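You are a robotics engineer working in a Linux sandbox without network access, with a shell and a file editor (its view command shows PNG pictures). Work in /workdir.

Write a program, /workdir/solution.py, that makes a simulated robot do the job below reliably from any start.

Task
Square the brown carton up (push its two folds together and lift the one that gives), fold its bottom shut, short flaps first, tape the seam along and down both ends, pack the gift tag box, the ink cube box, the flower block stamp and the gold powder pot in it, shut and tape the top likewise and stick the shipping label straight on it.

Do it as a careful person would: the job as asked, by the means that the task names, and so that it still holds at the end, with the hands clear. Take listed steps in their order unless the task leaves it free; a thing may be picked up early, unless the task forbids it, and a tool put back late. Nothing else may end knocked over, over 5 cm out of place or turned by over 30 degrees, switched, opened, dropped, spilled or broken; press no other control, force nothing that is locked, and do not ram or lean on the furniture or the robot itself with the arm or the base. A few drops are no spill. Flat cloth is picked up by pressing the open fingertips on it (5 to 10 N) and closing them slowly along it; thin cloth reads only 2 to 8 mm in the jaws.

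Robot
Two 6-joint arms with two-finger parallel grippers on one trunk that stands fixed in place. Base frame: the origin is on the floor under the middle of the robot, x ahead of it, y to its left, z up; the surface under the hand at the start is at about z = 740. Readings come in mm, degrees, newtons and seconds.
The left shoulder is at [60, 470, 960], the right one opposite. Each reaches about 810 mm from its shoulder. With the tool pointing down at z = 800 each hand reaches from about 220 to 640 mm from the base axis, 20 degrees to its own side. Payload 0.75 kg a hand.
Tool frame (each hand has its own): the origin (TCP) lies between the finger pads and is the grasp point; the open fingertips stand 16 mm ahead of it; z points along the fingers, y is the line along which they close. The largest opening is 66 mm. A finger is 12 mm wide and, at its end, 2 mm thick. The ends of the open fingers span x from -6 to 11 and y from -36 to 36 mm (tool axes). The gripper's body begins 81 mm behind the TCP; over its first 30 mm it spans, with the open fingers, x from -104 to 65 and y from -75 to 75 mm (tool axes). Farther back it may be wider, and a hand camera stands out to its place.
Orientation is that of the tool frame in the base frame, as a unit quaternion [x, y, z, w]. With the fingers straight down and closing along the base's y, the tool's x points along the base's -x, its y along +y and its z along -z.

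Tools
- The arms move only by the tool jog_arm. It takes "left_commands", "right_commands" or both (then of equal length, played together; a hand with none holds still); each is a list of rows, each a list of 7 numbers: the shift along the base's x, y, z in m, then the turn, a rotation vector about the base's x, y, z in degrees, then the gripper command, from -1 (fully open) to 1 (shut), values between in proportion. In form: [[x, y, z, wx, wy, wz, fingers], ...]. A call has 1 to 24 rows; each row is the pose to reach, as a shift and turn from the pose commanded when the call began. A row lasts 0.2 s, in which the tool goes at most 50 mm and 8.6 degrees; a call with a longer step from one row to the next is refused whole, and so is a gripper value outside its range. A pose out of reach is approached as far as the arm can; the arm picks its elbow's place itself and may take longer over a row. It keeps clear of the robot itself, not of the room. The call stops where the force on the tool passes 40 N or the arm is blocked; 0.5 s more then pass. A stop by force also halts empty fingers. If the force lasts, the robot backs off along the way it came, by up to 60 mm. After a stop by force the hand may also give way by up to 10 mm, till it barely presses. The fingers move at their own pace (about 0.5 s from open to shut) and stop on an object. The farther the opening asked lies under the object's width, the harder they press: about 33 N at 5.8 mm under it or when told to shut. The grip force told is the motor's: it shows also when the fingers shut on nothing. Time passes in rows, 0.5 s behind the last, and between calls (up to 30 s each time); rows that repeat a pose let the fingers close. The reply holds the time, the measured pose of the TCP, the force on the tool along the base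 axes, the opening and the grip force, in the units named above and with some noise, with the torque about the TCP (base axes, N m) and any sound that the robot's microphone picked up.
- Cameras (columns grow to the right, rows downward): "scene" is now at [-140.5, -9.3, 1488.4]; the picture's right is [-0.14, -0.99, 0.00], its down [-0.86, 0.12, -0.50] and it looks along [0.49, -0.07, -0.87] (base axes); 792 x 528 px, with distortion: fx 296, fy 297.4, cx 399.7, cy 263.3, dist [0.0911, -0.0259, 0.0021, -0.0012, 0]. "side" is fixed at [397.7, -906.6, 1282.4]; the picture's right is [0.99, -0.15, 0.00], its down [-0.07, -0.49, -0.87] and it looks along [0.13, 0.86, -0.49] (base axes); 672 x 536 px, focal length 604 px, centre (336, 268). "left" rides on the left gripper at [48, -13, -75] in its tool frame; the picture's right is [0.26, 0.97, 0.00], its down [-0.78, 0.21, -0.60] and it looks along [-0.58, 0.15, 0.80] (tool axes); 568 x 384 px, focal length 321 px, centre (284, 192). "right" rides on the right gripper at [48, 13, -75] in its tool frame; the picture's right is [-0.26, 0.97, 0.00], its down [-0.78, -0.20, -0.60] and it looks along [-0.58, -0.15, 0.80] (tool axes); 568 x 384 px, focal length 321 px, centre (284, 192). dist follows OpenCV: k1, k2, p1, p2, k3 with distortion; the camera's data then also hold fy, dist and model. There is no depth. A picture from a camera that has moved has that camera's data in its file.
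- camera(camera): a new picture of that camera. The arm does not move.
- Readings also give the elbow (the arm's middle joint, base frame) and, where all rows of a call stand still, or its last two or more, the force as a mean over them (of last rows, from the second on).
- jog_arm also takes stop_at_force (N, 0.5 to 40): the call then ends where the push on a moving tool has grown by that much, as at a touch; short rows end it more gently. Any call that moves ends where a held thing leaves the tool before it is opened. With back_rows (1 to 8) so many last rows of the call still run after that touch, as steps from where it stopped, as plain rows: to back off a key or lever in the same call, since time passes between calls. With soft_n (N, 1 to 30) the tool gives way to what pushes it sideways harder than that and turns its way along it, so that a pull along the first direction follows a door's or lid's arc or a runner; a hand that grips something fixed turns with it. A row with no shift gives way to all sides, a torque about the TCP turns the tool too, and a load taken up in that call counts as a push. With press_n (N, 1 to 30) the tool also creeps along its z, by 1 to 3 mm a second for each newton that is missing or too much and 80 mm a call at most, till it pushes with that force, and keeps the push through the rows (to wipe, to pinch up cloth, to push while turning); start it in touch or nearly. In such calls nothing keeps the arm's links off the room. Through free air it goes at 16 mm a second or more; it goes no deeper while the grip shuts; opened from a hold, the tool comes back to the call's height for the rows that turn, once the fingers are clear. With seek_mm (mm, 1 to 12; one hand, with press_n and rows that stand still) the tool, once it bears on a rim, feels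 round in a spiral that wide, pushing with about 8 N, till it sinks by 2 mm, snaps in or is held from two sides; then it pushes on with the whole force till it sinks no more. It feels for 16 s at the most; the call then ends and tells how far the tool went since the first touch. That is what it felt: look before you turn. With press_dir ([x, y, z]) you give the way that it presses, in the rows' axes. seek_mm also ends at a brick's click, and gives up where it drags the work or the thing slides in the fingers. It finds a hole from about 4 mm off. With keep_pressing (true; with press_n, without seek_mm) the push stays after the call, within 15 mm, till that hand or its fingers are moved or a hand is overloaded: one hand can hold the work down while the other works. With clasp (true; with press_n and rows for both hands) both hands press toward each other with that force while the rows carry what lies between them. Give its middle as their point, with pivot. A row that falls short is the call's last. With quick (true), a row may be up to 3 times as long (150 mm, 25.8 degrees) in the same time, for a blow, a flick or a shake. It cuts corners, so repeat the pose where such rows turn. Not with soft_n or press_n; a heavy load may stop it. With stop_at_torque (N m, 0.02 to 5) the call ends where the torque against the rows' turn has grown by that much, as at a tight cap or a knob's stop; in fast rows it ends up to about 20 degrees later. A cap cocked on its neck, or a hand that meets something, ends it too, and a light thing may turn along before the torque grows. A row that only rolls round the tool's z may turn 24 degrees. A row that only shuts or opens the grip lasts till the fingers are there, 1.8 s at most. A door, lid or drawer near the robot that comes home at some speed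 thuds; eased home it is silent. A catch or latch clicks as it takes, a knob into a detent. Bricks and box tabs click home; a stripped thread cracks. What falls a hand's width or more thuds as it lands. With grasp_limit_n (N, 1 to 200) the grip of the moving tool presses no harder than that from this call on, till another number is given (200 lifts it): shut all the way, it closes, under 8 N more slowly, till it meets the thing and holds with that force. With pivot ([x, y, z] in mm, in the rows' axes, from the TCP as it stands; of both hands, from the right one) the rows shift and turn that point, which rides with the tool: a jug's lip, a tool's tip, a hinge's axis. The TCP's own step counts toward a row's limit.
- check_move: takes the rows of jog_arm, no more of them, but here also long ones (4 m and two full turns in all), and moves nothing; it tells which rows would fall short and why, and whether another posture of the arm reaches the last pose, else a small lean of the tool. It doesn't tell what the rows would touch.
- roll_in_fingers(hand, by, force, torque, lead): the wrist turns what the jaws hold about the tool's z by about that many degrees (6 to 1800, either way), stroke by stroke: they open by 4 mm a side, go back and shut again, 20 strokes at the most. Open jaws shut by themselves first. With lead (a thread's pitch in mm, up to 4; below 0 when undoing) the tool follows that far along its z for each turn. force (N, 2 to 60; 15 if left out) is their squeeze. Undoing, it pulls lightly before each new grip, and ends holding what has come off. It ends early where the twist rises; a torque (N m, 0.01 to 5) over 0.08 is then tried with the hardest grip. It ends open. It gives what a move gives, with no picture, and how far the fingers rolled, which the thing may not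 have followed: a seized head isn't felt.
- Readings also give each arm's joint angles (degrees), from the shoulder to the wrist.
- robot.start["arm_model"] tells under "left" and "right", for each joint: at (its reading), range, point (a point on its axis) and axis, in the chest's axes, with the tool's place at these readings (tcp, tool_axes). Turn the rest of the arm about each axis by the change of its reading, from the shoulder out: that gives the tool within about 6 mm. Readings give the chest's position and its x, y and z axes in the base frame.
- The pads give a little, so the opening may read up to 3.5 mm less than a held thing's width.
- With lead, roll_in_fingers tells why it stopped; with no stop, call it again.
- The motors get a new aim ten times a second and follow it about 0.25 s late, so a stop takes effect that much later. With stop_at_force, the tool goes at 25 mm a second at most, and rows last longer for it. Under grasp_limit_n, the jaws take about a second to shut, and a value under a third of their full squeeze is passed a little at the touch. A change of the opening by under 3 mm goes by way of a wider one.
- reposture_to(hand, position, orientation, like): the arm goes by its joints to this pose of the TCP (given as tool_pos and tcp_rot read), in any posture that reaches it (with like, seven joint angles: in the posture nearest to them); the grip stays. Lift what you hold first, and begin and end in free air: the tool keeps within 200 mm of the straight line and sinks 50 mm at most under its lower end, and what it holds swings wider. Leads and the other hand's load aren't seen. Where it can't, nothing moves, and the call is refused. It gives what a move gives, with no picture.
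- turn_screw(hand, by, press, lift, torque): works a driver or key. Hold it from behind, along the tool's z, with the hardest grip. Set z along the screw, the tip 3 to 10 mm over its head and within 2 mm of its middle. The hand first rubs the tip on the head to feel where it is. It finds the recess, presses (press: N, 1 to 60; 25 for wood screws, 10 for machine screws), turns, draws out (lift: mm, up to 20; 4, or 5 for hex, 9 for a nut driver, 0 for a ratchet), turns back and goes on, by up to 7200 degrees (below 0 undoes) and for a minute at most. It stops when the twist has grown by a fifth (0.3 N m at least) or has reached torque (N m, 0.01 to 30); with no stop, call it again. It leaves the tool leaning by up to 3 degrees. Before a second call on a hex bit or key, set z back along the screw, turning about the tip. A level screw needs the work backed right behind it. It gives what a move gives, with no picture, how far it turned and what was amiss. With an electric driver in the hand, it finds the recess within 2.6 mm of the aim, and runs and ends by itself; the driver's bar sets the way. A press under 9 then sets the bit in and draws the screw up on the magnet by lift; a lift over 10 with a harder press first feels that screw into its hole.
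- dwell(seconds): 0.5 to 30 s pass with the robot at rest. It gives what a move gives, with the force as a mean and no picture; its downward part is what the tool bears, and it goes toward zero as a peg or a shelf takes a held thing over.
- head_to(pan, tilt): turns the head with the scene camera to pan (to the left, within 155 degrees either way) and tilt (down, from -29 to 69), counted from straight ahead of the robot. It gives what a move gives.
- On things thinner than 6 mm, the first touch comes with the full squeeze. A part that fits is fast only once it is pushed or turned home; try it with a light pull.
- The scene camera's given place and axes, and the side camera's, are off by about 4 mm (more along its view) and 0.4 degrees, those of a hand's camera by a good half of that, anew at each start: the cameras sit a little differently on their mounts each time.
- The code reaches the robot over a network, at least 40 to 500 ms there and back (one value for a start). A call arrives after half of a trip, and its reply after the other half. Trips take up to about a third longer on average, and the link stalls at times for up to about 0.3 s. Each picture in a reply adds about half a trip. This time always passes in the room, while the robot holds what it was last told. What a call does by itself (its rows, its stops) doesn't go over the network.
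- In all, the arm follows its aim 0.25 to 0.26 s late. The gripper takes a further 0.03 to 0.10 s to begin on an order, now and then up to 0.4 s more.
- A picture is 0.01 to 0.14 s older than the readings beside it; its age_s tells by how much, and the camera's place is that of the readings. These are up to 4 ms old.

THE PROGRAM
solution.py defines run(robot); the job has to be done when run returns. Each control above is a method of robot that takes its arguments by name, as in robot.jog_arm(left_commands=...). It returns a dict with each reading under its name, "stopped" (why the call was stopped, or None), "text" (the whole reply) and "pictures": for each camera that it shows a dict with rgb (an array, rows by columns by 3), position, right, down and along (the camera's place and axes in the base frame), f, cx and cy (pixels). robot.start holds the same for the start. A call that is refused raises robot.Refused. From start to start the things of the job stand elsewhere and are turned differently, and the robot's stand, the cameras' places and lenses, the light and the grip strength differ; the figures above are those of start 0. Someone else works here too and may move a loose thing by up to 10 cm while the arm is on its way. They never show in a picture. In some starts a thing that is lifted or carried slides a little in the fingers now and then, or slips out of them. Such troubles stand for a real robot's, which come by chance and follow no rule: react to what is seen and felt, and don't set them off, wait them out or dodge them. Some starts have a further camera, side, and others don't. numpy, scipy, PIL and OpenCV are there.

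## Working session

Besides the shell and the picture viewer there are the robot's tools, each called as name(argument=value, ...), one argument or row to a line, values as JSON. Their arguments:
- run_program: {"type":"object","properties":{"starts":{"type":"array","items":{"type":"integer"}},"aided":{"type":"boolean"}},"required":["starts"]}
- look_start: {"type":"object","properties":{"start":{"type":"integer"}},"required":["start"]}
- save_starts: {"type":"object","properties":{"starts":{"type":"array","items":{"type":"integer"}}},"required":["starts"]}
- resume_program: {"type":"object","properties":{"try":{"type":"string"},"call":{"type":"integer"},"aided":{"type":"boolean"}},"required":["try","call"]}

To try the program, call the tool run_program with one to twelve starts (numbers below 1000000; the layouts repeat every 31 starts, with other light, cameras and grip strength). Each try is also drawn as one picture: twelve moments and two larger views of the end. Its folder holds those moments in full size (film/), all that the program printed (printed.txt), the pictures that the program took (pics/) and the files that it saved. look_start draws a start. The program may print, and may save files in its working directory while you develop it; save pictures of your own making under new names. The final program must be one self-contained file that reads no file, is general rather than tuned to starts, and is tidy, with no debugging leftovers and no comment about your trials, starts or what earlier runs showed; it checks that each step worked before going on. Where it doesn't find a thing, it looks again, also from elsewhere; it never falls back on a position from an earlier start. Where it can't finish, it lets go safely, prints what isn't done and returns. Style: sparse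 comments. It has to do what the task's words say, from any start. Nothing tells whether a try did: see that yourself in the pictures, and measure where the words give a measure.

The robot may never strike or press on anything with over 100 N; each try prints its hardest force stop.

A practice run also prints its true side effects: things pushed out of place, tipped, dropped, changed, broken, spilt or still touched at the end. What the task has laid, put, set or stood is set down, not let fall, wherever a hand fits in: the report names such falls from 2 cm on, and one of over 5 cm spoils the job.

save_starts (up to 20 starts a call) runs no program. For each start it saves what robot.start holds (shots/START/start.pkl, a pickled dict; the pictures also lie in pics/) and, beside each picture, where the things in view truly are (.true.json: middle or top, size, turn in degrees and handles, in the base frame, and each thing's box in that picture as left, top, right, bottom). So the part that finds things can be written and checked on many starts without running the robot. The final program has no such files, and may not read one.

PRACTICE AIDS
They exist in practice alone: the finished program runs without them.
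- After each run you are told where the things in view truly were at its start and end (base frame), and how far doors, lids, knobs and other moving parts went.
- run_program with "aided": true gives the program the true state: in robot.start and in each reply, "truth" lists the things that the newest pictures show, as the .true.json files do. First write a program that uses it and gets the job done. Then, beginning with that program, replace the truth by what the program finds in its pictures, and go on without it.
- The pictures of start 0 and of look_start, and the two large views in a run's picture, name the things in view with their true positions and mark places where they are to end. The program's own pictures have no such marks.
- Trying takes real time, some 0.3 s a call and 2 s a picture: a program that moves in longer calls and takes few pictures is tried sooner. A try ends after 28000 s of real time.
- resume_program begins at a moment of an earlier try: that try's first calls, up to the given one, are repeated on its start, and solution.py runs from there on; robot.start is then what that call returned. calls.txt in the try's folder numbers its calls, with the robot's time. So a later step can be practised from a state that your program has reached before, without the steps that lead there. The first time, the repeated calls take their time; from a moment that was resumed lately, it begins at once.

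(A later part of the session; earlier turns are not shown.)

View /workdir/runs/080_start216/film.png

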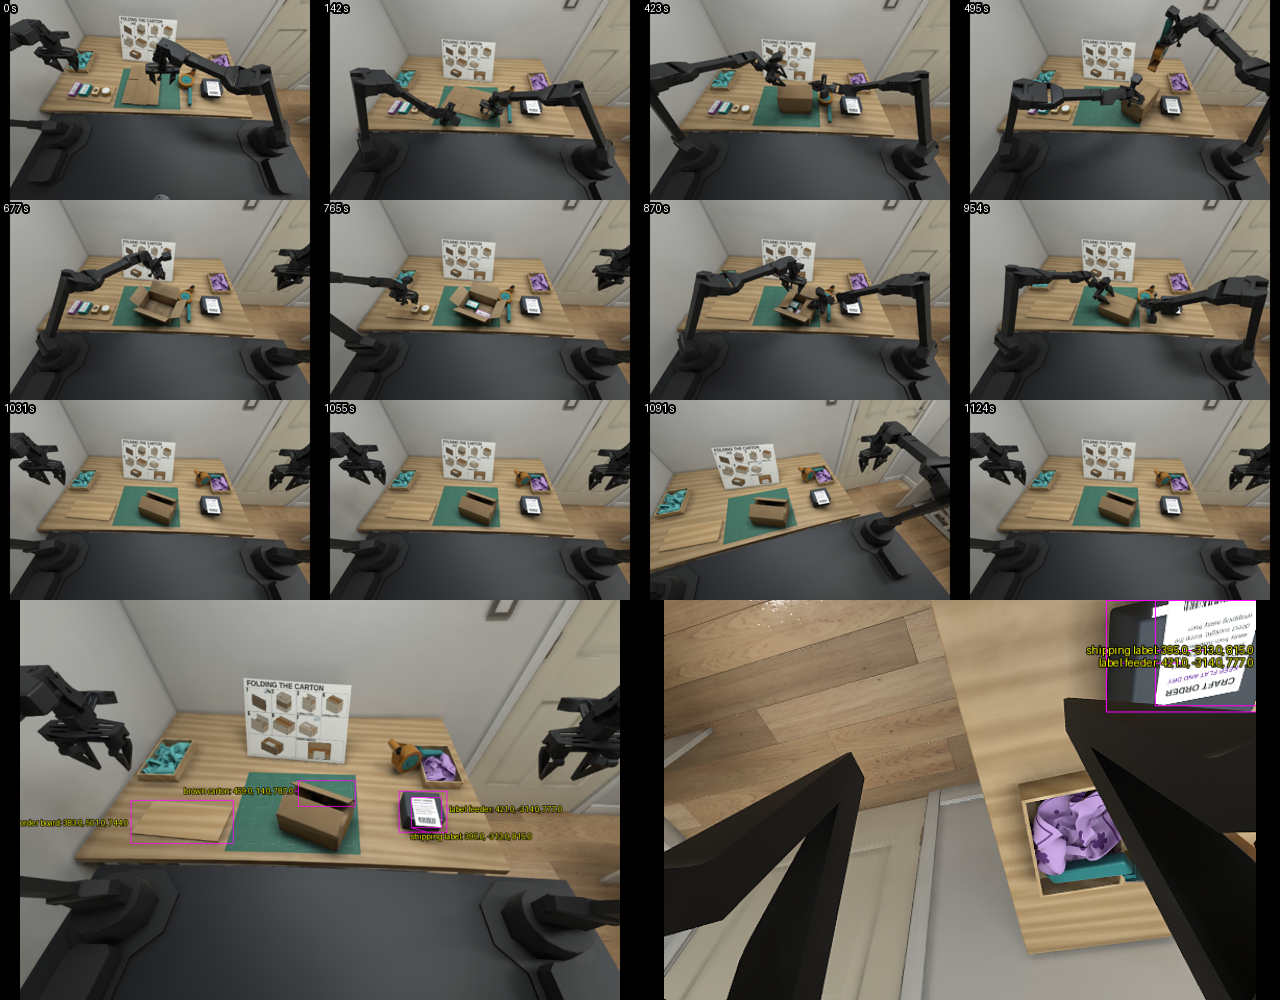

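View /workdir/runs/080_start220/film.png

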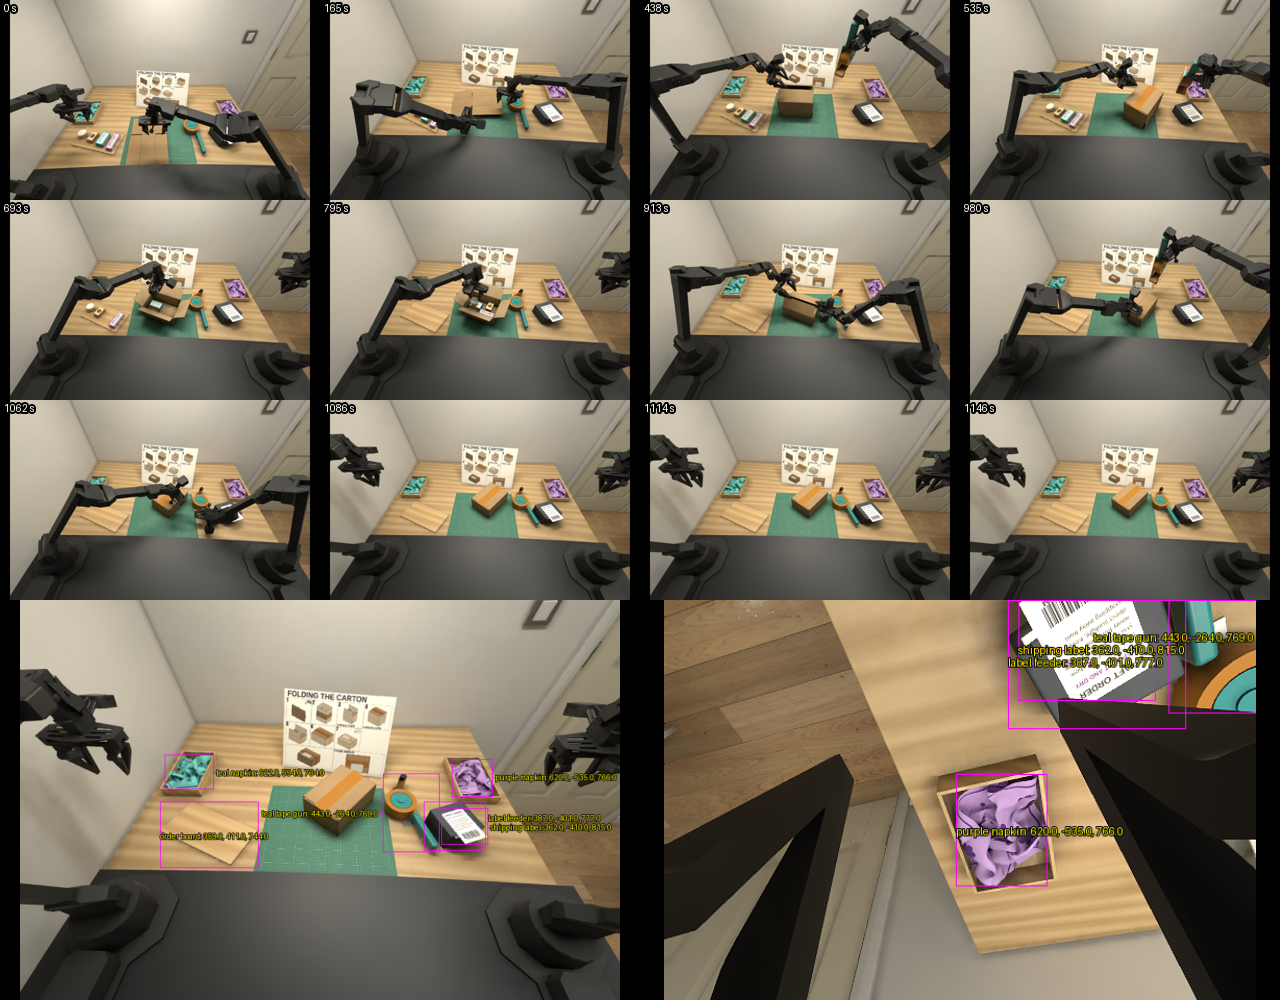

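```bash
cd /workdir && for s in 214 215 216 220; do echo "== $s"; n=$(grep -n "FAILED" runs/080_start$s/log.txt | head -1 | cut -d: -f1); sed -n "$((n-14)),$((n+10))p" runs/080_start$s/log.txt | cut -c1-260; done
```

```text
== 214
[313 727s] pack_goods:2415 gold powder pot True [415.5 376.1] 0 d1 true None
[316 732s] <genexpr>:1502 gold powder pot True [415.  376.1] 0 d0 true None
[325 751s] stow:2386 q0.60 n278 d0 box [416.  22.] y-111 s0 [-54, -54, -51, -48]
[331 762s] DONE 8 pack the goods real 1448
[337 776s] fold_short_flaps:1881 q0.62 n303 d0 box [416.  22.] y-111 s0 [-54, -54, -51, -48]
[344 803s] fold_short_flaps:1897 q0.56 n236 d3 box [414.  21.] y-112 s0 [66, 93, -51, -42]
[349 810s] fold_short_flaps:1902 q0.55 n202 d1 box [414.  20.] y-113 s0 [85, 93, -51, -42]
[356 821s] pinch_flap:1829 q0.53 n206 d1 box [415.  20.] y-112 s0 [93, 93, -51, -42]
[366 844s] pinch_flap:1829 q0.66 n219 d2 box [415.  23.] y-111 s0 [87, 87, -51, 70]
[376 871s] fold_long_flaps:1933 q0.64 n169 d4 box [419.  22.] y-111 s0 [93, 90, 30, 70]
[382 880s] press_shut:1944 q0.54 n152 d6 box [413.  20.] y-112 s0 [90, 90, 90, 90]
[382 880s] DONE 9 fold the top real 1684
[388 889s] <genexpr>:1502 tape gun True [ 462.5 -186.6] 1 d10 true None
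[392 898s]   text: stopped in row 9 (right hand): the held thing left the tool; the commanded pose is now the measured one
[392 898s] FAILED tape the top a move was stopped: stopped in row 9 (right hand): the held thing left the tool; the commanded pose is now the measured one ['tape_seam:2129', 'go:399', '_dmove:2805', 'move:361', 'play:392'] le[-0.  -0.3  0.6] F[-4  3  5] re[-0.
[394 898s] box [413.  20.] y-112 s0 [90, 90, 90, 90]
[405 924s] find_carton:2571 q0.48 n244 d3 box [415.  22.] y-112 s0 [93, 93, 51, 72]
[406 924s] <genexpr>:1474 tape gun True [ 460.  -191.4] 2 d7 true None
[411 936s] <genexpr>:1502 tape gun True [ 459.8 -190.6] 2 d0 true None
[422 965s] pinch_flap:1829 q0.58 n215 d1 box [416.  22.] y-112 s0 [93, 93, 51, 72]
[431 985s] lay_tape:2065 q0.56 n159 d5 box [421. -96.] y-35 s0 [90, 93, 48, 69]
[437 992s] press_shut:1944 q0.52 n116 d1 box [420. -97.] y-35 s0 [90, 90, 90, 90]
[438 992s] hold [-0.  0. -0.] [0.  2.6 0. ] tilt 92.2 None
[442 999s]    roller [125. -52.] [126.8 -51.2]
[443 1002s]   text: heard: rip, snap, rip, rip
== 215
[170 394s]   text: heard: rip, rip, rip
[175 409s]   text: heard: rip, rip, rip
[176 412s]    roller [-114.   13.] [-129.5    1.6]
[177 418s]   text: heard: rip
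[178 419s]    roller [-115.  -42.] [-110.5  -45.4]
[179 423s]   text: heard: snap
[179 423s]    roller [-118.  -42.] [-109.8  -42.5]
[180 425s]    roller [-150.  -42.] [-151.   -40.5]
[186 436s] tape_seam:2134 q0.51 n222 d1 box [ 420. -112.] y-44 s0 [90, 90, 90, 90]
[186 436s] cover 38 [54 54 54 54 55]
[186 436s] wall 5 [67 68 68 68 72]
[187 436s] DONE 4 tape the bottom real 908
[189 443s]   text: stops so far: 1, the hardest at 40 N
[189 443s]   text: stopped in row 4 (right hand): the force on the tool passed its limit at 40 N (the readings are from after the stop); the commanded pose is now the measured one
[189 443s] FAILED put the gun back a move was stopped: stopped in row 4 (right hand): the force on the tool passed its limit at 40 N (the readings are from after the stop); the commanded pose is now the measured one ['return_gun:2173', 'put_down:1518', 'go:399
[191 443s] box [ 420. -112.] y-44 s0 [90, 90, 90, 90]
[192 445s]   text: stops so far: 1, the hardest at 40 N
[193 447s]   text: stops so far: 1, the hardest at 40 N
[194 449s]   text: stops so far: 1, the hardest at 40 N
[195 455s]   text: stops so far: 1, the hardest at 40 N
[196 456s]   text: stops so far: 1, the hardest at 40 N
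[199 456s] find_carton:2571 q0.37 n262 d21 box [435. -97.] y-44 s0 [90, 90, 90, 90]
[200 462s]   text: stops so far: 1, the hardest at 40 N
[201 463s]   text: stops so far: 1, the hardest at 40 N
[202 464s]   text: stops so far: 1, the hardest at 40 N
== 216
[345 799s] <genexpr>:1502 gold powder pot True [375.6 394.6] 4 d1 true None
[352 816s] stow:2386 q0.64 n272 d0 box [391.  42.] y-112 s0 [-54, -54, -51, -45]
[358 827s] DONE 8 pack the goods real 1582
[364 842s] fold_short_flaps:1881 q0.68 n302 d0 box [391.  42.] y-112 s0 [-54, -54, -51, -48]
[371 870s] fold_short_flaps:1897 q0.61 n227 d2 box [389.  42.] y-112 s0 [66, 93, -51, -45]
[376 876s] fold_short_flaps:1902 q0.60 n190 d1 box [390.  42.] y-112 s0 [85, 93, -51, -45]
[383 888s] pinch_flap:1829 q0.61 n211 d1 box [390.  42.] y-112 s0 [93, 93, -51, -45]
[393 911s] pinch_flap:1829 q0.70 n212 d0 box [390.  42.] y-112 s0 [90, 90, -51, 70]
[403 937s] fold_long_flaps:1933 q0.72 n176 d1 box [391.  42.] y-112 s0 [93, 90, 30, 70]
[409 946s] press_shut:1944 q0.62 n146 d3 box [393.  44.] y-112 s0 [90, 90, 90, 90]
[409 946s] DONE 9 fold the top real 1824
[414 954s] <genexpr>:1502 tape gun True [ 456.6 -151.7] -4 d8 true None
[420 971s]   text: heard: thud, thud
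[421 972s]   text: stopped in row 1 (right hand): the held thing left the tool; the commanded pose is now the measured one
[421 972s] FAILED tape the top a move was stopped: stopped in row 1 (right hand): the held thing left the tool; the commanded pose is now the measured one ['tape_seam:2132', 'drag_to_site:2053', 'go:399', '_dmove:2805', 'move:361', 'play:392'] le[-0.5 -0.2  0.
[423 972s] box [393.  44.] y-112 s0 [90, 90, 90, 90]
[433 993s] find_carton:2571 q0.58 n217 d4 box [390.  42.] y-112 s0 [93, 90, 45, 51]
[434 993s] <genexpr>:1474 tape gun False [ 659.6 -224.8] -28 d0 true None
[436 999s] <genexpr>:1474 tape gun False [ 659.6 -224.8] -28 d0 true None
[438 1004s] <genexpr>:1474 tape gun False [ 659.6 -224.8] -28 d0 true None
[440 1009s] <genexpr>:1474 tape gun False [ 659.6 -224.8] -28 d0 true None
[444 1017s] <genexpr>:1474 tape gun False [ 659.6 -224.8] -28 d0 true None
[444 1017s] FAILED recover the tape gun was not found ['recover:2564', 'find_lost:2587', 'seek:1475', 'require:27'] le[-1.  -1.1  0.8] F[3 0 0] re[-0.2  0.6  0.2] F[8 0 2]
[446 1017s] box [390.  42.] y-112 s0 [93, 90, 45, 51]
[455 1030s] find_carton:2571 q0.60 n204 d1 box [390.  43.] y-112 s0 [90, 90, 48, 51]
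== 220
[434 998s]   text: heard: rip, rip, rip
[441 1015s]   text: heard: rip, rip, rip
[442 1019s]    roller [-114.   13.] [-129.7   -0.7]
[443 1024s]   text: heard: rip, rip, snap, rip
[444 1026s]    roller [-115.  -42.] [-112.6  -48.6]
[445 1029s]   text: heard: snap
[445 1029s]    roller [-118.  -42.] [-106.1  -44.9]
[446 1032s]    roller [-150.  -42.] [-152.1  -43. ]
[452 1041s] tape_seam:2134 q0.50 n157 d6 box [ 429. -100.] y-33 s0 [90, 90, 90, 90]
[452 1041s] cover 38 [51 52 53 53 54]
[452 1041s] wall 5 [28 30 31 32 34]
[453 1041s] DONE 10 tape the top real 1969
[458 1053s] clear_gun_place:2161 q0.55 n117 d7 box [483. -31.] y-39 s0 [90, 90, 90, 90]
[461 1062s]   text: stopped in row 1 (right hand): the held thing left the tool; the commanded pose is now the measured one
[461 1062s] FAILED put the gun back a move was stopped: stopped in row 1 (right hand): the held thing left the tool; the commanded pose is now the measured one ['return_gun:2173', 'put_down:1520', 'go:399', '_dmove:2805', 'move:361', 'play:392'] le[-0.6 -0.2  
[463 1062s] box [483. -31.] y-39 s0 [90, 90, 90, 90]
[473 1084s] find_carton:2571 q0.51 n157 d0 box [483. -31.] y-39 s0 [90, 90, 90, 90]
[474 1084s] <genexpr>:1474 tape gun True [ 449.5 -265.6] 18 d64 true None
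[474 1084s] FAILED put the gun back there is no room to take the tape gun ['return_gun:2169', 'take_gun:2008', 'close_in:1498', 'plan:2005', 'choose:2776', 'choose:988', 'require:27'] le[1.3 0.5 1.2] F[ 1  0 -2] re[ 0.4 -0.7  0. ] F[-6  1 -4]
[476 1084s] box [483. -31.] y-39 s0 [90, 90, 90, 90]
[485 1100s] find_carton:2571 q0.51 n157 d1 box [483. -32.] y-39 s0 [90, 90, 90, 90]
[485 1100s] FAILED put the gun back there is no room to take the tape gun ['return_gun:2169', 'take_gun:2008', 'close_in:1498', 'plan:2005', 'choose:2776', 'choose:988', 'require:27'] le[-0.1 -0.4  1.5] F[-1 -1  2] re[ 1.   0.5 -0.5] F[6 0 0]
[487 1100s] box [483. -32.] y-39 s0 [90, 90, 90, 90]
[496 1114s] find_carton:2571 q0.53 n157 d1 box [483. -31.] y-39 s0 [90, 90, 90, 90]
[496 1114s] FAILED put the gun back there is no room to take the tape gun ['return_gun:2169', 'take_gun:2008', 'close_in:1498', 'plan:2005', 'choose:2776', 'choose:988', 'require:27'] le[ 0.8  0.5 -1.5] F[ 4  1 -1] re[-0.3 -0.2  3.4] F[ 2 -2  4]
```

```bash
cd /workdir && cat src/f_things.py
```

```text
# ---------------------------------------------------------------- the other things

def inside(X, Y, x, y):
    return (np.abs(X) <= x) & (np.abs(Y) <= y)


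def band(X, Y, x, y, low, high):
    """The strip from low to high mm outside a rectangle."""
    return inside(X, Y, x + high, y + high) & ~inside(X, Y, x + low, y + low)


def ring(X, Y, low, high):
    return (np.hypot(X, Y) >= low) & (np.hypot(X, Y) <= high)


class Thing:
    """A loose thing. Its frame is level at height z; its pattern lies top above that."""

    name, z, top, yaws, swing, near_colour = "", TABLE, 0.0, range(0, 180, 10), 12, None
    pose, lost = None, False

    def blocks(self):
        return [(self.pose @ pose, half) for pose, half in self.solids()]

    def refine(self, views, pose, reach, swing, plane=WORLD.R):
        """The fitted pose, and the share of the outline that the pictures bear out."""
        wires = self.wires()
        edges = [Edges(v, pose.p, np.abs(wires).max() + 25 + reach, self.near_colour) for v in views]
        pose, _, quality, count = match(edges, pose, [Part([wires], blocks=self.solids())], reach, swing, plane)
        return pose, quality * min(1, count / (0.4 * len(wires)))

    def guesses(self, view, near, reach):
        score, pose = search(view, self.z + self.top, self.pattern, self.yaws, near, reach)
        return [(pose - EZ * self.top, 8, self.swing)] if score > 0.05 else []

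    def find(self, views, near, reach):
        """Looks for the thing within reach of a place and takes its pose, if it is there."""
        guesses = [guess for view in views for guess in self.guesses(view, near, reach)]
        if self.pose is not None:
            guesses.insert(0, (self.pose, 12, min(self.swing, 10)))
        fits = [self.refine(views, *guess) for guess in guesses]
        pose, quality = max(fits, key=lambda fit: fit[1], default=(None, 0))
        if quality > 0.45:
            self.pose = pose
        return quality > 0.45


class Good(Thing):
    """Something to pack; it stands on the order board."""

    z, packed = TABLE + 8, False

    def __init__(self, name, size, colour):
        self.name, self.size, self.colour, self.top = name, vec(*size), colour, size[2]
        self.round = size[0] == size[1]
        if self.round or colour == "dark":
            self.yaws, self.swing = [0], 0 if self.round else 90

    def solids(self):
        x, y, z = self.size / 2
        return [block(WORLD, (-x, -y, 0), (x, y, 2 * z))]

    def pattern(self, X, Y):
        x, y, _ = self.size / 2
        if self.round:
            return [("white", ring(X, Y, 0, x - 4)), ("not white or teal or purple", ring(X, Y, x + 4, x + 14))] * 2
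        if self.colour == "dark":
            return [("not light", ring(X, Y, 4, 12))] * 2 + [("brown or white", inside(X, Y, x, y))] + [
                ("light", ring(X - 19 * cos(a), Y - 19 * sin(a), 0, 3.5)) for a in range(0, 360, 45)]
        return [("white", inside(X, Y, x - 9, y - 8)), (self.colour, band(X, Y, x, y, -5, 1)),
                ("not white", band(X, Y, x, y, 2, 11)), ("white or " + self.colour, inside(X, Y, x, y))]

    def wires(self):
        x, y, z = self.size / 2
        if self.round:
            return circle(0, 0, 2 * z, x)
        return np.concatenate([rectangle(x, y, 2 * z, 5), rectangle(x, y, 0, 14)]
                              + [wire((a, b, 0), (a, b, 2 * z)) for a in (-x, x) for b in (-y, y)])


class Gun(Thing):
    """The tape gun, lying on its side: x runs from the handle's middle towards the roller."""

    name, z, top, yaws, home = "tape gun", TABLE + 29, 24.0, range(0, 360, 10), None
    ROLL, ROLLER = vec(130.5, 25, 0), vec(231, -32, 0)
    BALLS = np.array([(x, 0, 0, 19) for x in range(-50, 70, 22)]
                     + [(128 + 27 * cos(a), 25 + 27 * sin(a), 0, 30) for a in range(0, 360, 45)]
                     + [(185, 0, 0, 26), (205, -24, -12, 15), (205, -24, 12, 15)]
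                     + [(230, -37, z, 12) for z in (-14, 0, 14)], float)

    def solids(self):
        roll = [block(Pose(self.ROLL, rz(a)), (-53, -22, -29), (53, 22, 24)) for a in range(0, 180, 45)]
        return roll + [block(WORLD, (-60, -11, -29), (72, 11, 15)), block(WORLD, (170, -50, -29), (245, 10, 24))]

    def pattern(self, X, Y):
        x, y, _ = self.ROLL
        return [("teal", ring(X - x, Y - y, 0, 28)), ("brown", ring(X - x, Y - y, 41, 52)),
                ("teal", inside(X - 5, Y, 58, 10))]

    def wires(self):
        x, y, _ = self.ROLL
        return np.concatenate([circle(x, y, 25, 55), circle(x, y, 25, 38), rectangle(65, 11, 15, 7) + EX * 5.5])

    def wires_in_hand(self):
        (x, y, _), (a, b, _) = self.ROLL, self.ROLLER
        tape = [wire((x + 50, y + 23, z), (a - 12, b - 6, z), (a, b - 13, z), step=6) for z in (25, -25)]
        return np.concatenate([circle(x, y, z, radius) for z, radius in ((25, 55), (25, 38), (-25, 55))] + tape
                              + [wire((a + 6.5, b - 11, -25), (a + 6.5, b - 11, 25), step=6)]
                              + [wire((-60, s, z), (50, s, z)) for s in (-9, 9) for z in (14, -14)])


class Label(Thing):
    """The shipping label on its feeder: x runs from its free end into the feeder."""

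    name, z, near_colour, yaws = "shipping label", TABLE + 75, "white", range(-70, 71, 10)
    HALF, pinch = (57, 38), 0.0

    def solids(self):
        return [block(WORLD, (-33, -60, -75), (85, 60, 0))]

    def pattern(self, X, Y):
        rim = band(X, Y, *self.HALF, 5, 17)
        return [("white", inside(X, Y, *self.HALF)), ("white", band(X, Y, *self.HALF, -7, 0)), ("not white", rim),
                ("not brown", rim & (X > -30)), ("dark", rim & (X > -30))]

    def wires(self):
        return rectangle(*self.HALF, 0, 5)


class Flat(Thing):
    """The carton before it is squared, in the frame of its front wall, which lies underneath."""

    name, hidden_at = "carton", None
    MIDDLE, HALF = Pose((75, 0, 0), np.eye(3)), (180, 121)

    def __init__(self, mat):
        self.mat, self.angle = mat, 2.0

    def solids(self):
        return [block(WORLD, (-105, -121, 0), (105 + 150 * cos(self.angle), 121, 4 + 150 * sin(self.angle)))]

    @staticmethod
    def outline(angle):
        """The upper two walls with their flaps, when the short walls have risen by angle."""
        fold = vec(-105, 0, 5) + vec(cos(angle), 0, sin(angle)) * 150
        slope = vec(cos(angle), 0, sin(angle))
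        run = [(-slope * 150, 0), (-slope * 150, 117), (-slope * 3, 117), (-slope * 3, 44), (EX * 3, 44), (EX * 3, 121),
               (EX * 210, 121), (EX * 210, 0)]
        return np.concatenate([wire(*[fold + p + EY * s * y for p, y in run], step=9.1) for s in (1, -1)])

    def find(self, views, *_):
        """It is what covers the mat; the slots between the upper flaps tell its ends apart."""
        starts = [] if self.pose is None else [self.pose]
        xs = np.arange(-400, 401, 4.0)
        X, Y = np.meshgrid(xs, xs, indexing="ij")
        points = grid(self.mat + EZ * 5, xs, xs)
        cover = np.nan_to_num(views[0].sample(views[0].brown - 2 * views[0].green, points)) * inside(X, Y, *(MAT - 4))
        best = (0.35, [])
        for yaw in range(0, 180, 3):
            kernel = inside(X * cos(yaw) + Y * sin(yaw), Y * cos(yaw) - X * sin(yaw), *self.HALF)[45:-45, 45:-45]
            score = cv2.filter2D(cover, -1, kernel / kernel.sum(), borderType=cv2.BORDER_CONSTANT)
            i, j = np.unravel_index(score.argmax(), score.shape)
            if score[i, j] > best[0]:
                best = (score[i, j], [Pose(points[i, j] - EZ * 5, self.mat.R @ rz(yaw + k)) @ self.MIDDLE.inv()
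                                      for k in (0, 180)])
        angles = np.arange(1.0, 60, 1.5) if self.angle > 5 else np.array([self.angle])
        lower = np.concatenate([wire((-105, s * 121, 2), (102, s * 121, 2)) for s in (1, -1)])
        parts = [Part([self.outline(a) for a in angles])]
        if self.angle > 5:
            parts.append(Part([lower], blocks=self.solids()))
        fits = []
        for start in starts + best[1]:
            edges = [Edges(view, start(self.MIDDLE.p), 270, "brown") for view in views]
            pose, shapes, quality, count = match(edges, start, parts, *((30, 8) if self.angle > 5 else (10, 4)))
            fits.append(((quality - 0.3) * count, quality, pose, angles[shapes[0]]))
        _, quality, pose, angle = max(fits, key=lambda fit: fit[0], default=(0, 0, None, 0))
        if quality > 0.42:
            self.pose, self.angle = pose, angle
        return quality > 0.42


def the_goods():
    return [Good("ink cube box", (104, 38, 26), "purple"), Good("gift tag box", (84, 52, 30), "teal"),
            Good("flower block stamp", (62, 42, 27), "dark"), Good("gold powder pot", (48, 48, 41), "white")]


# ---------------------------------------------------------------- finding things

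def furniture(rig, view):
    """Blocks for the robot's own stand, the instruction sheet and the trays."""
    room = own_stand()
    beyond = grid(rig.mat, np.arange(190, 450, 4.0), np.arange(-500, 500, 4.0))
    for pixels in blobs(view.sample(view.colour("white"), beyond) > 0.5, 1200)[:1]:
        P = rig.mat.local(beyond[tuple(pixels.T)])
        foot = P[P[:, 0] < P[:, 0].min() + 70]
        x, (low, high) = foot[:, 0].min() - 5, np.percentile(foot[:, 1], (0, 100))
        room += [block(rig.mat, (x + back, low, 0), (x + 220, high, z)) for back, z in ((0, 60), (30, 140), (70, 300))]
    around = grid(rig.mat + EZ * 45, np.arange(-200, 500, 4.0), np.arange(-720, 720, 4.0))
    cloth = cv2.morphologyEx((view.sample(view.colour("teal or purple"), around) > 0.5).astype(np.uint8),
                             cv2.MORPH_OPEN, disc(9))
    for pixels in blobs(cloth, 700):
        P = rig.mat.local(around[tuple(pixels.T)])
        room.append(block(rig.mat, (*P.min(0)[:2] - 25, 0), (*P.max(0)[:2] + 20, 70)))
    return room


def outlooks(rig, hand, spot):
    """Pictures of a place: by the scene camera, by a hand's camera from above, and with the head turned."""
    yield [rig.look("scene")]
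    for pitch, yaw in ((85, 0), (65, 30), (65, -30)):
        pose = survey_pose(hand, spot, SIDE[hand] * heading(spot - SHOULDER[hand]) + yaw, pitch, 0, 360)
        if rig[hand].cargo is None and ease(rig, hand, [pose], without=(), touching=()) > 0.5:
            travel(rig, hand, pose, grip=OPEN)
            yield [rig.look(hand)]
    park(rig, hand)
    rig.call("head_to", pan=float(heading(spot - vec(-140, 0, 0))), tilt=50)
    view = rig.look("scene")
    rig.call("head_to", pan=2, tilt=50)
    yield [view]


def seek(rig, hand, thing, near, reach):
    found = any(thing.find(views, near, reach) for views in outlooks(rig, hand, near))
    require(found, f"the {thing.name} was not found")


def survey(rig):
    """Calibrates on the mat and finds everything on the table."""
    calibrate(rig)
    view = rig.look("scene")
    rig.things = {"table": [block(rig.mat, (-MAT[0] - 35, -1200, -140), (900, 1200, 0))], "room": furniture(rig, view)}
    goods = the_goods()
    for thing in [Flat(rig.mat), Gun(), Label()] + goods:
        hand = "left" if thing in goods or thing.name == "carton" else "right"
        near = rig.mat.p if thing.name == "carton" else rig.mat(20, -SIDE[hand] * 370, 0)
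        if not thing.find([view], near, 360):
            seek(rig, hand, thing, near, 360)
        rig.things[thing.name] = thing
    rig.things["board"] = [block(Pose(good.pose.p, goods[0].pose.R), (-72, -42, -8), (72, 42, 0)) for good in goods]


def close_in(rig, hand, thing, plan, grip, margin=20.0):
    """Brings a hand before a thing and looks whether that is still there.

    plan gives the hand's poses in the thing's frame, the waiting pose first. Returns them in the room's."""
    for _ in range(4):
        before, poses = thing.pose, plan()
        travel(rig, hand, *[before @ pose for pose in poses], grip=grip, margin=margin)
        rig.settle(hand, within=1.5)
        views = [rig.look(hand), rig.look("scene")]
        if not any(thing.find(some, before.p, 130) for some in (views, views[:1], views[1:])):
            park(rig, hand)
            seek(rig, hand, thing, before.p, 200)
        elif isinstance(thing, Good) and abs(wrap(thing.pose.yaw - before.yaw)) > 90:
            thing.pose = thing.pose @ Pose(NOTHING, rz(180))
        far, angle = before.apart(thing.pose)
        if far < 12 and angle < 10 and rig[hand].target.apart(before @ poses[0])[0] < 5:
            return [thing.pose @ pose for pose in poses]
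    raise Failed(f"the {thing.name} did not stay where it was")


def put_down(rig, hand, place, grip):
    """Sets what a hand holds down at a place."""
    arm = rig[hand]
    rest = place @ arm.hold
    travel(rig, hand, rest + EZ * 80, rest)
    rig.go(hand, rest + EZ * 15)
    rig.settle(hand)
    rig.go(hand, rest - EZ * 2, speed=4)
    require(arm.width > 10, f"the {arm.held.name} slipped out")
    require(arm.pose.apart(rest)[0] < 25, f"something is in the {arm.held.name}'s way")
    thing = arm.release()
    thing.pose, rig.things[thing.name] = place, thing
    rig.go(hand, rest)
    rig.jaws(hand, grip)
    rig.go(hand, rest + EZ * 70)


def merit(fit):
    _, quality, count = fit
    return (quality - 0.3) * count


def track(rig, loose=0, reach=25):
    """Fits the carton, or the likeliest of other shapes that it may have taken, to new pictures."""
    box = rig.things["carton"]
    views = [rig.look("scene")]
    fits = [shape.fit(views, reach, reach / 2, loose) for shape in box.leanings()]
    if max(fit[1] for fit in fits) < (0.42 if box.shut() else 0.47) or box.expected:
        views += [rig.look(hand) for hand in HANDS]
        fits += [shape.fit(views, wide, wide / 2.5, loose)
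                 for shape in (box, *box.expected) for wide in (reach, 60, 120)]
    fitted, quality, count = max(fits, key=merit)
    require(quality > 0.36 and count > 60, "the carton is not as it should be")
    box.pose, box.flaps, box.shear, box.taped = fitted.pose, fitted.flaps, fitted.shear, fitted.taped
    box.expected = ()
    return box
```

```bash
cd /workdir && cat src/a_core.py
```

```text
import contextlib
import copy
import itertools

import cv2
import numpy as np
from scipy.spatial.distance import cdist
from scipy.spatial.transform import Rotation

TABLE = 740.0
HANDS = ("left", "right")
SIDE = {"left": -1, "right": 1}
OPEN, SHUT = -1.0, 1.0
EX, EY, EZ = np.eye(3)


class Failed(Exception):
    """A step could not be done."""


class Stopped(Failed):
    """The robot ended a move by itself."""


def require(ok, complaint):
    if not ok:
        raise Failed(complaint)


# ---------------------------------------------------------------- geometry

def vec(*v):
    return np.array(v, float)


def unit(v):
    return np.asarray(v, float) / np.linalg.norm(v)


def wrap(a, period=360.0):
    return (a + period / 2) % period - period / 2


def cos(a):
    return np.cos(np.radians(a))


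def sin(a):
    return np.sin(np.radians(a))


def heading(v):
    return np.degrees(np.arctan2(v[1], v[0]))


def rx(a):
    c, s = cos(a), sin(a)
    return np.array([[1, 0, 0], [0, c, -s], [0, s, c]])


def ry(a):
    c, s = cos(a), sin(a)
    return np.array([[c, 0, s], [0, 1, 0], [-s, 0, c]])


def rz(a):
    c, s = cos(a), sin(a)
    return np.array([[c, -s, 0], [s, c, 0], [0, 0, 1]])


def turn(v):
    return cv2.Rodrigues(np.radians(np.asarray(v, float)))[0]


def turn_of(R):
    return Rotation.from_matrix(R).as_rotvec(degrees=True)


def frame(z, y):
    """Tool axes with the fingers along z, closing as nearly as possible along y."""
    z = unit(z)
    y = unit(np.asarray(y, float) - z * np.dot(y, z))
    return np.column_stack([np.cross(y, z), y, z])


FLANGE = np.array([[0, 0, 1.0], [0, 1, 0], [-1, 0, 0]])


def aim(yaw, pitch=90.0, roll=0.0):
    """Tool axes that point towards yaw and down by pitch; at roll 0 the jaws close level."""
    return rz(yaw) @ ry(pitch) @ rx(roll) @ FLANGE


class Pose:
    """A rigid frame."""

    def __init__(self, p, R):
        self.p, self.R = np.asarray(p, float), np.asarray(R, float)

    def __call__(self, *local):
        return np.asarray(local[0] if len(local) == 1 else local, float) @ self.R.T + self.p

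    def __matmul__(self, other):
        return Pose(self(other.p), self.R @ other.R)

    def __add__(self, shift):
        return Pose(self.p + shift, self.R)

    def __sub__(self, shift):
        return Pose(self.p - shift, self.R)

    def inv(self):
        return Pose(-self.p @ self.R, self.R.T)

    def local(self, P):
        return (np.asarray(P, float) - self.p) @ self.R

    def ahead(self, d):
        return Pose(self.p + self.R[:, 2] * d, self.R)

    def turned(self, R, about):
        return Pose(about + R @ (self.p - about), R @ self.R)

    def towards(self, other, t):
        return Pose(self.p + (other.p - self.p) * t, turn(turn_of(other.R @ self.R.T) * t) @ self.R)

    def apart(self, other):
        return np.linalg.norm(other.p - self.p), np.linalg.norm(turn_of(other.R @ self.R.T))

    @property
    def yaw(self):
        return heading(self.R[:, 0])


WORLD = Pose(np.zeros(3), np.eye(3))


def gauss_newton(residual, x, steps=6, robust=None, h=1e-3):
    """Least squares; robust gives a Cauchy scale per residual. Returns x, residuals, covariance."""
    x = np.array(x, float)
    for step in range(steps):
        e = residual(x)
        J = np.stack([(residual(x + d * h) - e) / h for d in np.eye(len(x))], 1)
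        w = np.ones(len(e)) if robust is None else 1 / (1 + (e / (robust * (3 if step < steps // 3 else 1))) ** 2)
        H = J.T @ (J * w[:, None]) + 1e-9 * np.eye(len(x))
        x -= np.linalg.solve(H, J.T @ (w * e))
    return x, residual(x), np.linalg.inv(H)


# ---------------------------------------------------------------- arms

SHOULDER = {"left": vec(60, 470, 960), "right": vec(60, -470, 960)}
UPPER_ARM, FOREARM, HAND = vec(59.55, 0, 300), 300.0, 200.0
Q_LOW, Q_HIGH = vec(-175, -104, 22, -173, -105, -173), vec(175, 70, 178, 173, 126, 173)
SAG = vec(0, 0.16, 0.09, 0.2, 0.4, 0.5)
FLEX = vec(0, 0, 0.02, 0.2, 0.1, 0.1)
FRICTION = vec(0.13, 0.52, 0.5, 0.2, 0.22, 0.3)
LOAD_FRICTION = vec(0, 0.076, 0, 0, 0, 0)
COMPLIANCE = vec(0.34, 0.2, 0.14, 0.7, 0.4, 0.6)
TIP = vec(2.5, 0, 16)
NOTHING = np.zeros(3)


def chain(hand, q):
    """The tool's pose, the joints' axes and a point on each axis."""
    s, base = SIDE[hand], SHOULDER[hand]
    R0 = rz(s * q[0])
    elbow = base + R0 @ ry(q[1]) @ UPPER_ARM
    R2 = R0 @ ry(q[1] + q[2] - 90)
    wrist = elbow + R2[:, 0] * FOREARM
    R3 = R2 @ rx(s * q[3])
    R4 = R3 @ ry(q[4])
    axes = np.array([s * EZ, R0[:, 1], R0[:, 1], s * R2[:, 0], R3[:, 1], s * R4[:, 0]])
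    points = np.array([base, base, elbow, wrist, wrist, wrist])
    return Pose(wrist + R4[:, 0] * HAND, R4 @ rx(s * q[5]) @ FLANGE), axes, points


def forward(hand, q):
    return chain(hand, q)[0]


def postures(hand, pose):
    """Both joint solutions for a pose (wrist bent down, bent up); none if it is too far."""
    s = SIDE[hand]
    w = pose.p - pose.R[:, 2] * HAND - SHOULDER[hand]
    upper, offset = np.linalg.norm(UPPER_ARM), np.degrees(np.arctan2(UPPER_ARM[0], UPPER_ARM[2]))
    c = (w @ w - upper ** 2 - FOREARM ** 2) / (2 * upper * FOREARM)
    if abs(c) > 1:
        return []
    bend = np.degrees(np.arccos(c))
    q1 = heading([w[2], np.hypot(w[0], w[1])]) - heading([upper + FOREARM * c, FOREARM * sin(bend)]) - offset
    q2 = bend + offset
    M = (rz(heading(w)) @ ry(q1 + q2 - 90)).T @ pose.R @ FLANGE.T
    q3, q5 = heading([-M[2, 0], M[1, 0]]), heading([M[0, 2], M[0, 1]])
    q4 = np.degrees(np.arccos(np.clip(M[0, 0], -1, 1)))
    return [vec(s * heading(w), q1, q2, s * wrap(q3 + k), q4 * (-1 if k else 1), s * wrap(q5 + k)) for k in (0, 180)]


def room(q):
    """Degrees left to the nearest joint limit."""
    return min((q - Q_LOW).min(), (Q_HIGH - q).min())


def inverse(hand, pose, near=None):
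    found = postures(hand, pose)
    if near is None:
        found = found[:1]
    if not found:
        return None
    q = found[0] if near is None else min(found, key=lambda q: np.abs(q - near).sum())
    return q if room(q) > 0 else None


def weight_torque(hand, q, load=None):
    """Gravity's torque on each joint; load is (kg, point in the tool frame)."""
    tool, axes, points = chain(hand, q)
    base, elbow, wrist = points[0], points[2], points[3]
    masses = [(0.8, (base + 2 * elbow) / 3, 2), (0.4, 0.6 * elbow + 0.4 * wrist, 3),
              (0.4, 0.2 * elbow + 0.8 * wrist, 4), (0.9, tool(0, 0, -110), 6), (0.15, tool(-80, 0, -100), 6)]
    if load:
        masses.append((load[0], tool(load[1]), 6))
    torque = np.zeros(6)
    for kg, place, joints in masses:
        d = place - points[:joints]
        torque[:joints] += kg * 0.00981 * (d[:, 0] * axes[:joints, 1] - d[:, 1] * axes[:joints, 0])
    return torque


class Arm:
    """One arm's calibration, and the commands that make up for its sag and friction."""

    def __init__(self, hand, reading):
        self.hand = hand
        self.offset = np.zeros(6)
        self.base = self.mount = WORLD
        self.load = self.cargo = self.held = self.hold = None
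        self.grip, self.push, self.contact = OPEN, NOTHING, TIP
        self.pinching = self.adrift = False
        self.way = np.zeros(6)
        self.trim = np.zeros(6)
        self.update(reading)
        self.command = self.read
        self.goal = self.q

    def update(self, reading):
        h = self.hand
        self.read = Pose(reading[h + "_tool_pos"], Rotation.from_quat(reading[h + "_tcp_rot"]).as_matrix())
        self.q_read = np.array(reading[h + "_joint angles"], float)[[0, 1, 3, 4, 5, 6]]
        self.width = reading[h + "_gripper_width"]

    @property
    def q(self):
        return self.q_read + self.offset + FLEX * weight_torque(self.hand, self.q_read, self.load)

    @property
    def pose(self):
        """Where the tool truly is."""
        fine = forward(self.hand, self.q_read).inv() @ self.read
        return self.place(self.q) @ fine

    @property
    def tip(self):
        return self.pose(TIP)

    @property
    def target(self):
        """Where the tool was last meant to go."""
        return self.place(self.goal)

    def place(self, q):
        return self.base @ forward(self.hand, q)

    def solve(self, pose, near):
        q = inverse(self.hand, self.base.inv() @ pose, near)
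        require(q is not None, f"the {self.hand} arm does not reach {np.round(pose.p)}")
        return q

    def motor_angles(self, q, way, push=NOTHING):
        g = weight_torque(self.hand, q, self.load)
        tool, axes, points = chain(self.hand, q)
        effort = (axes * np.cross(tool(self.contact) - points, push)).sum(1) / 1000
        return (q - self.offset - (SAG + FLEX) * g + way * (FRICTION + LOAD_FRICTION * np.abs(g))
                + COMPLIANCE * effort + self.trim)

    def release(self):
        """Forgets what the hand held, and returns it."""
        thing, self.held, self.cargo, self.load = self.held, None, None, None
        self.contact, self.pinching = TIP, False
        return thing

    def halted(self):
        """After a stop the robot commands about the pose that keeps the arm where it is."""
        self.adrift = True
        self.goal, self.way, self.trim, self.push = self.q, np.zeros(6), np.zeros(6), NOTHING
        self.command = forward(self.hand, self.motor_angles(self.q, self.way))

    def plan(self, track):
        """The command poses and friction directions for a run of (true joint angles, grip, push)."""
        way, before, out = self.way, self.goal, []
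        for q, _, push in track:
            way = np.clip(way + (q - before) / 0.08, -1, 1)
            out.append((forward(self.hand, self.motor_angles(q, way, push)), way))
            before = q
        return out


class Rig:
    """The robot in true coordinates."""

    def __init__(self, robot):
        self.robot = robot
        self.troubles = (Failed, robot.Refused, ValueError, cv2.error)
        self.arms = {h: Arm(h, robot.start) for h in HANDS}
        self.head = WORLD
        self.mat = None
        self.things, self.tints, self.heard = {"room": own_stand()}, {}, ""

    def __getitem__(self, hand):
        return self.arms[hand]

    def call(self, name, **args):
        reply = getattr(self.robot, name)(**args)
        if "left_tool_pos" in reply:
            for arm in self.arms.values():
                arm.update(reply)
        self.heard += "".join(line for line in reply["text"].splitlines() if line.startswith("heard"))
        return reply

    def look(self, name):
        view = View(self.call("camera", camera=name)["pictures"][name], self.tints.get(name))
        view.name, self.tints[name] = name, view.tint
        if name == "scene":
            view.pose = view.pose @ self.head
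        else:
            arm = self[name]
            view.on_tool = arm.read.inv() @ view.pose
            view.pose = arm.pose @ view.on_tool @ arm.mount
        return view

    def move(self, *stops, speed=25.0, spin=6.0, hold=1, **options):
        """Straight moves through stops, each {hand: pose or (pose, grip, push)}; mm and degrees a row."""
        hands = [h for h in HANDS if any(h in stop for stop in stops)]
        tracks = {h: [(self[h].goal, self[h].grip, self[h].push)] for h in hands}
        for stop in stops:
            legs, rows = {}, 1
            for h in hands:
                q, grip, push = tracks[h][-1]
                given = stop[h] if isinstance(stop.get(h), tuple) else (stop.get(h),)
                pose, new_grip, new_push = (given + (None, None))[:3]
                if new_push is None:
                    new_push = push if pose is None else NOTHING
                start = self[h].place(q)
                legs[h] = (start, pose or start, grip if new_grip is None else new_grip, push, new_push)
                far, angle = start.apart(legs[h][1])
                rows = max(rows, far / speed, angle / spin, np.linalg.norm(new_push - push) / 6)
            rows = int(np.ceil(rows - 1e-3))
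            for h, (start, end, grip, push, new_push) in legs.items():
                for t in np.arange(1, rows + 1) / rows:
                    q = self[h].solve(start.towards(end, t), tracks[h][-1][0])
                    tracks[h].append((q, grip, push + (new_push - push) * t))
        self.play({h: track[1:] for h, track in tracks.items()}, hold, **options)

    def play(self, tracks, hold, **options):
        """Sends rows of (true joint angles, grip, push)."""
        plans = {h: self[h].plan(track) for h, track in tracks.items()}
        rows, before = [], {h: self[h].command for h in tracks}
        for i in range(len(next(iter(tracks.values())))):
            steps = [before[h].apart(plans[h][i][0]) for h in tracks]
            parts = int(max(max(far / 49, angle / 8.4) for far, angle in steps)) + 1
            for t in np.arange(1, parts + 1) / parts:
                rows.append({h: (before[h].towards(plans[h][i][0], t), plans[h][i][1], *tracks[h][i]) for h in tracks})
            before = {h: plans[h][i][0] for h in tracks}
        rows += rows[-1:] * hold
        while rows:
            count = 0
            while count < min(24, len(rows)) and all(self[h].command.apart(rows[count][h][0])[1] < 170 for h in tracks):
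                count += 1
            batch, rows = rows[:count], rows[count:]
            commands = {}
            for h in tracks:
                origin = self[h].command
                commands[h + "_commands"] = [
                    [*map(float, (row[h][0].p - origin.p) / 1000), *map(float, turn_of(row[h][0].R @ origin.R.T)),
                     float(row[h][3])] for row in batch]
            reply = self.call("jog_arm", **commands, **options)
            for h in tracks:
                arm = self[h]
                arm.command, arm.way, arm.goal, arm.grip, arm.push = batch[-1][h]
            if reply["stopped"]:
                for arm in self.arms.values():
                    arm.halted()
                raise Stopped(f"a move was stopped: {reply['stopped']}")
            if "out of reach" in reply["text"]:
                for h in tracks:
                    self[h].halted()
                raise Stopped("a move fell short")

    def go(self, hand, *poses, grip=None, push=None, **options):
        self.move(*[{hand: (pose, grip, push)} for pose in poses], **options)

    def jaws(self, hand, grip, rows=3, **options):
        self.move({hand: (None, grip)}, hold=rows, **options)

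    def settle(self, *hands, within=2.0, tries=2):
        """In free air, takes out what is left between where the hands are and where they should be."""
        for _ in range(tries):
            off = [h for h in hands if self[h].pose.apart(self[h].target)[0] > within]
            if not off:
                break
            for h in off:
                arm = self[h]
                error = arm.goal - arm.q
                back = (error * arm.way < 0) & (np.abs(error) > 0.15)
                arm.trim = np.clip(arm.trim + 0.7 * error, -2.5, 2.5)
                arm.way = np.where(back, 0.7 * np.sign(error), arm.way)
            self.play({h: [(self[h].goal, self[h].grip, NOTHING)] for h in off}, 1)

    def swing(self, hand, pose, near=None):
        """Goes by the joints, in free air."""
        arm = self[hand]
        q = arm.solve(pose, near)
        arm.trim, arm.push = np.zeros(6), NOTHING
        way = np.clip(q - arm.q, -1, 1)
        motors = arm.motor_angles(q, way)
        command = forward(hand, motors)
        reply = self.call("reposture_to", hand=hand, position=list(map(float, command.p)),
                          orientation=list(map(float, Rotation.from_matrix(command.R).as_quat())),
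                          like=list(map(float, np.insert(motors, 2, 0))))
        arm.command, arm.goal, arm.way, arm.adrift = command, q, way, False
        if reply["stopped"]:
            arm.halted()
            raise Stopped(f"a move was stopped: {reply['stopped']}")


def opening(mm):
    """The gripper command for an opening."""
    return float(np.clip(1 - mm / 33.0, -1, 1))


def tip_at(p, R, finger=0):
    """The tool pose that has the middle of the fingertips at p, or the tip of one open finger."""
    return Pose(vec(*p) - R @ (TIP + EY * 34 * finger), R)
```

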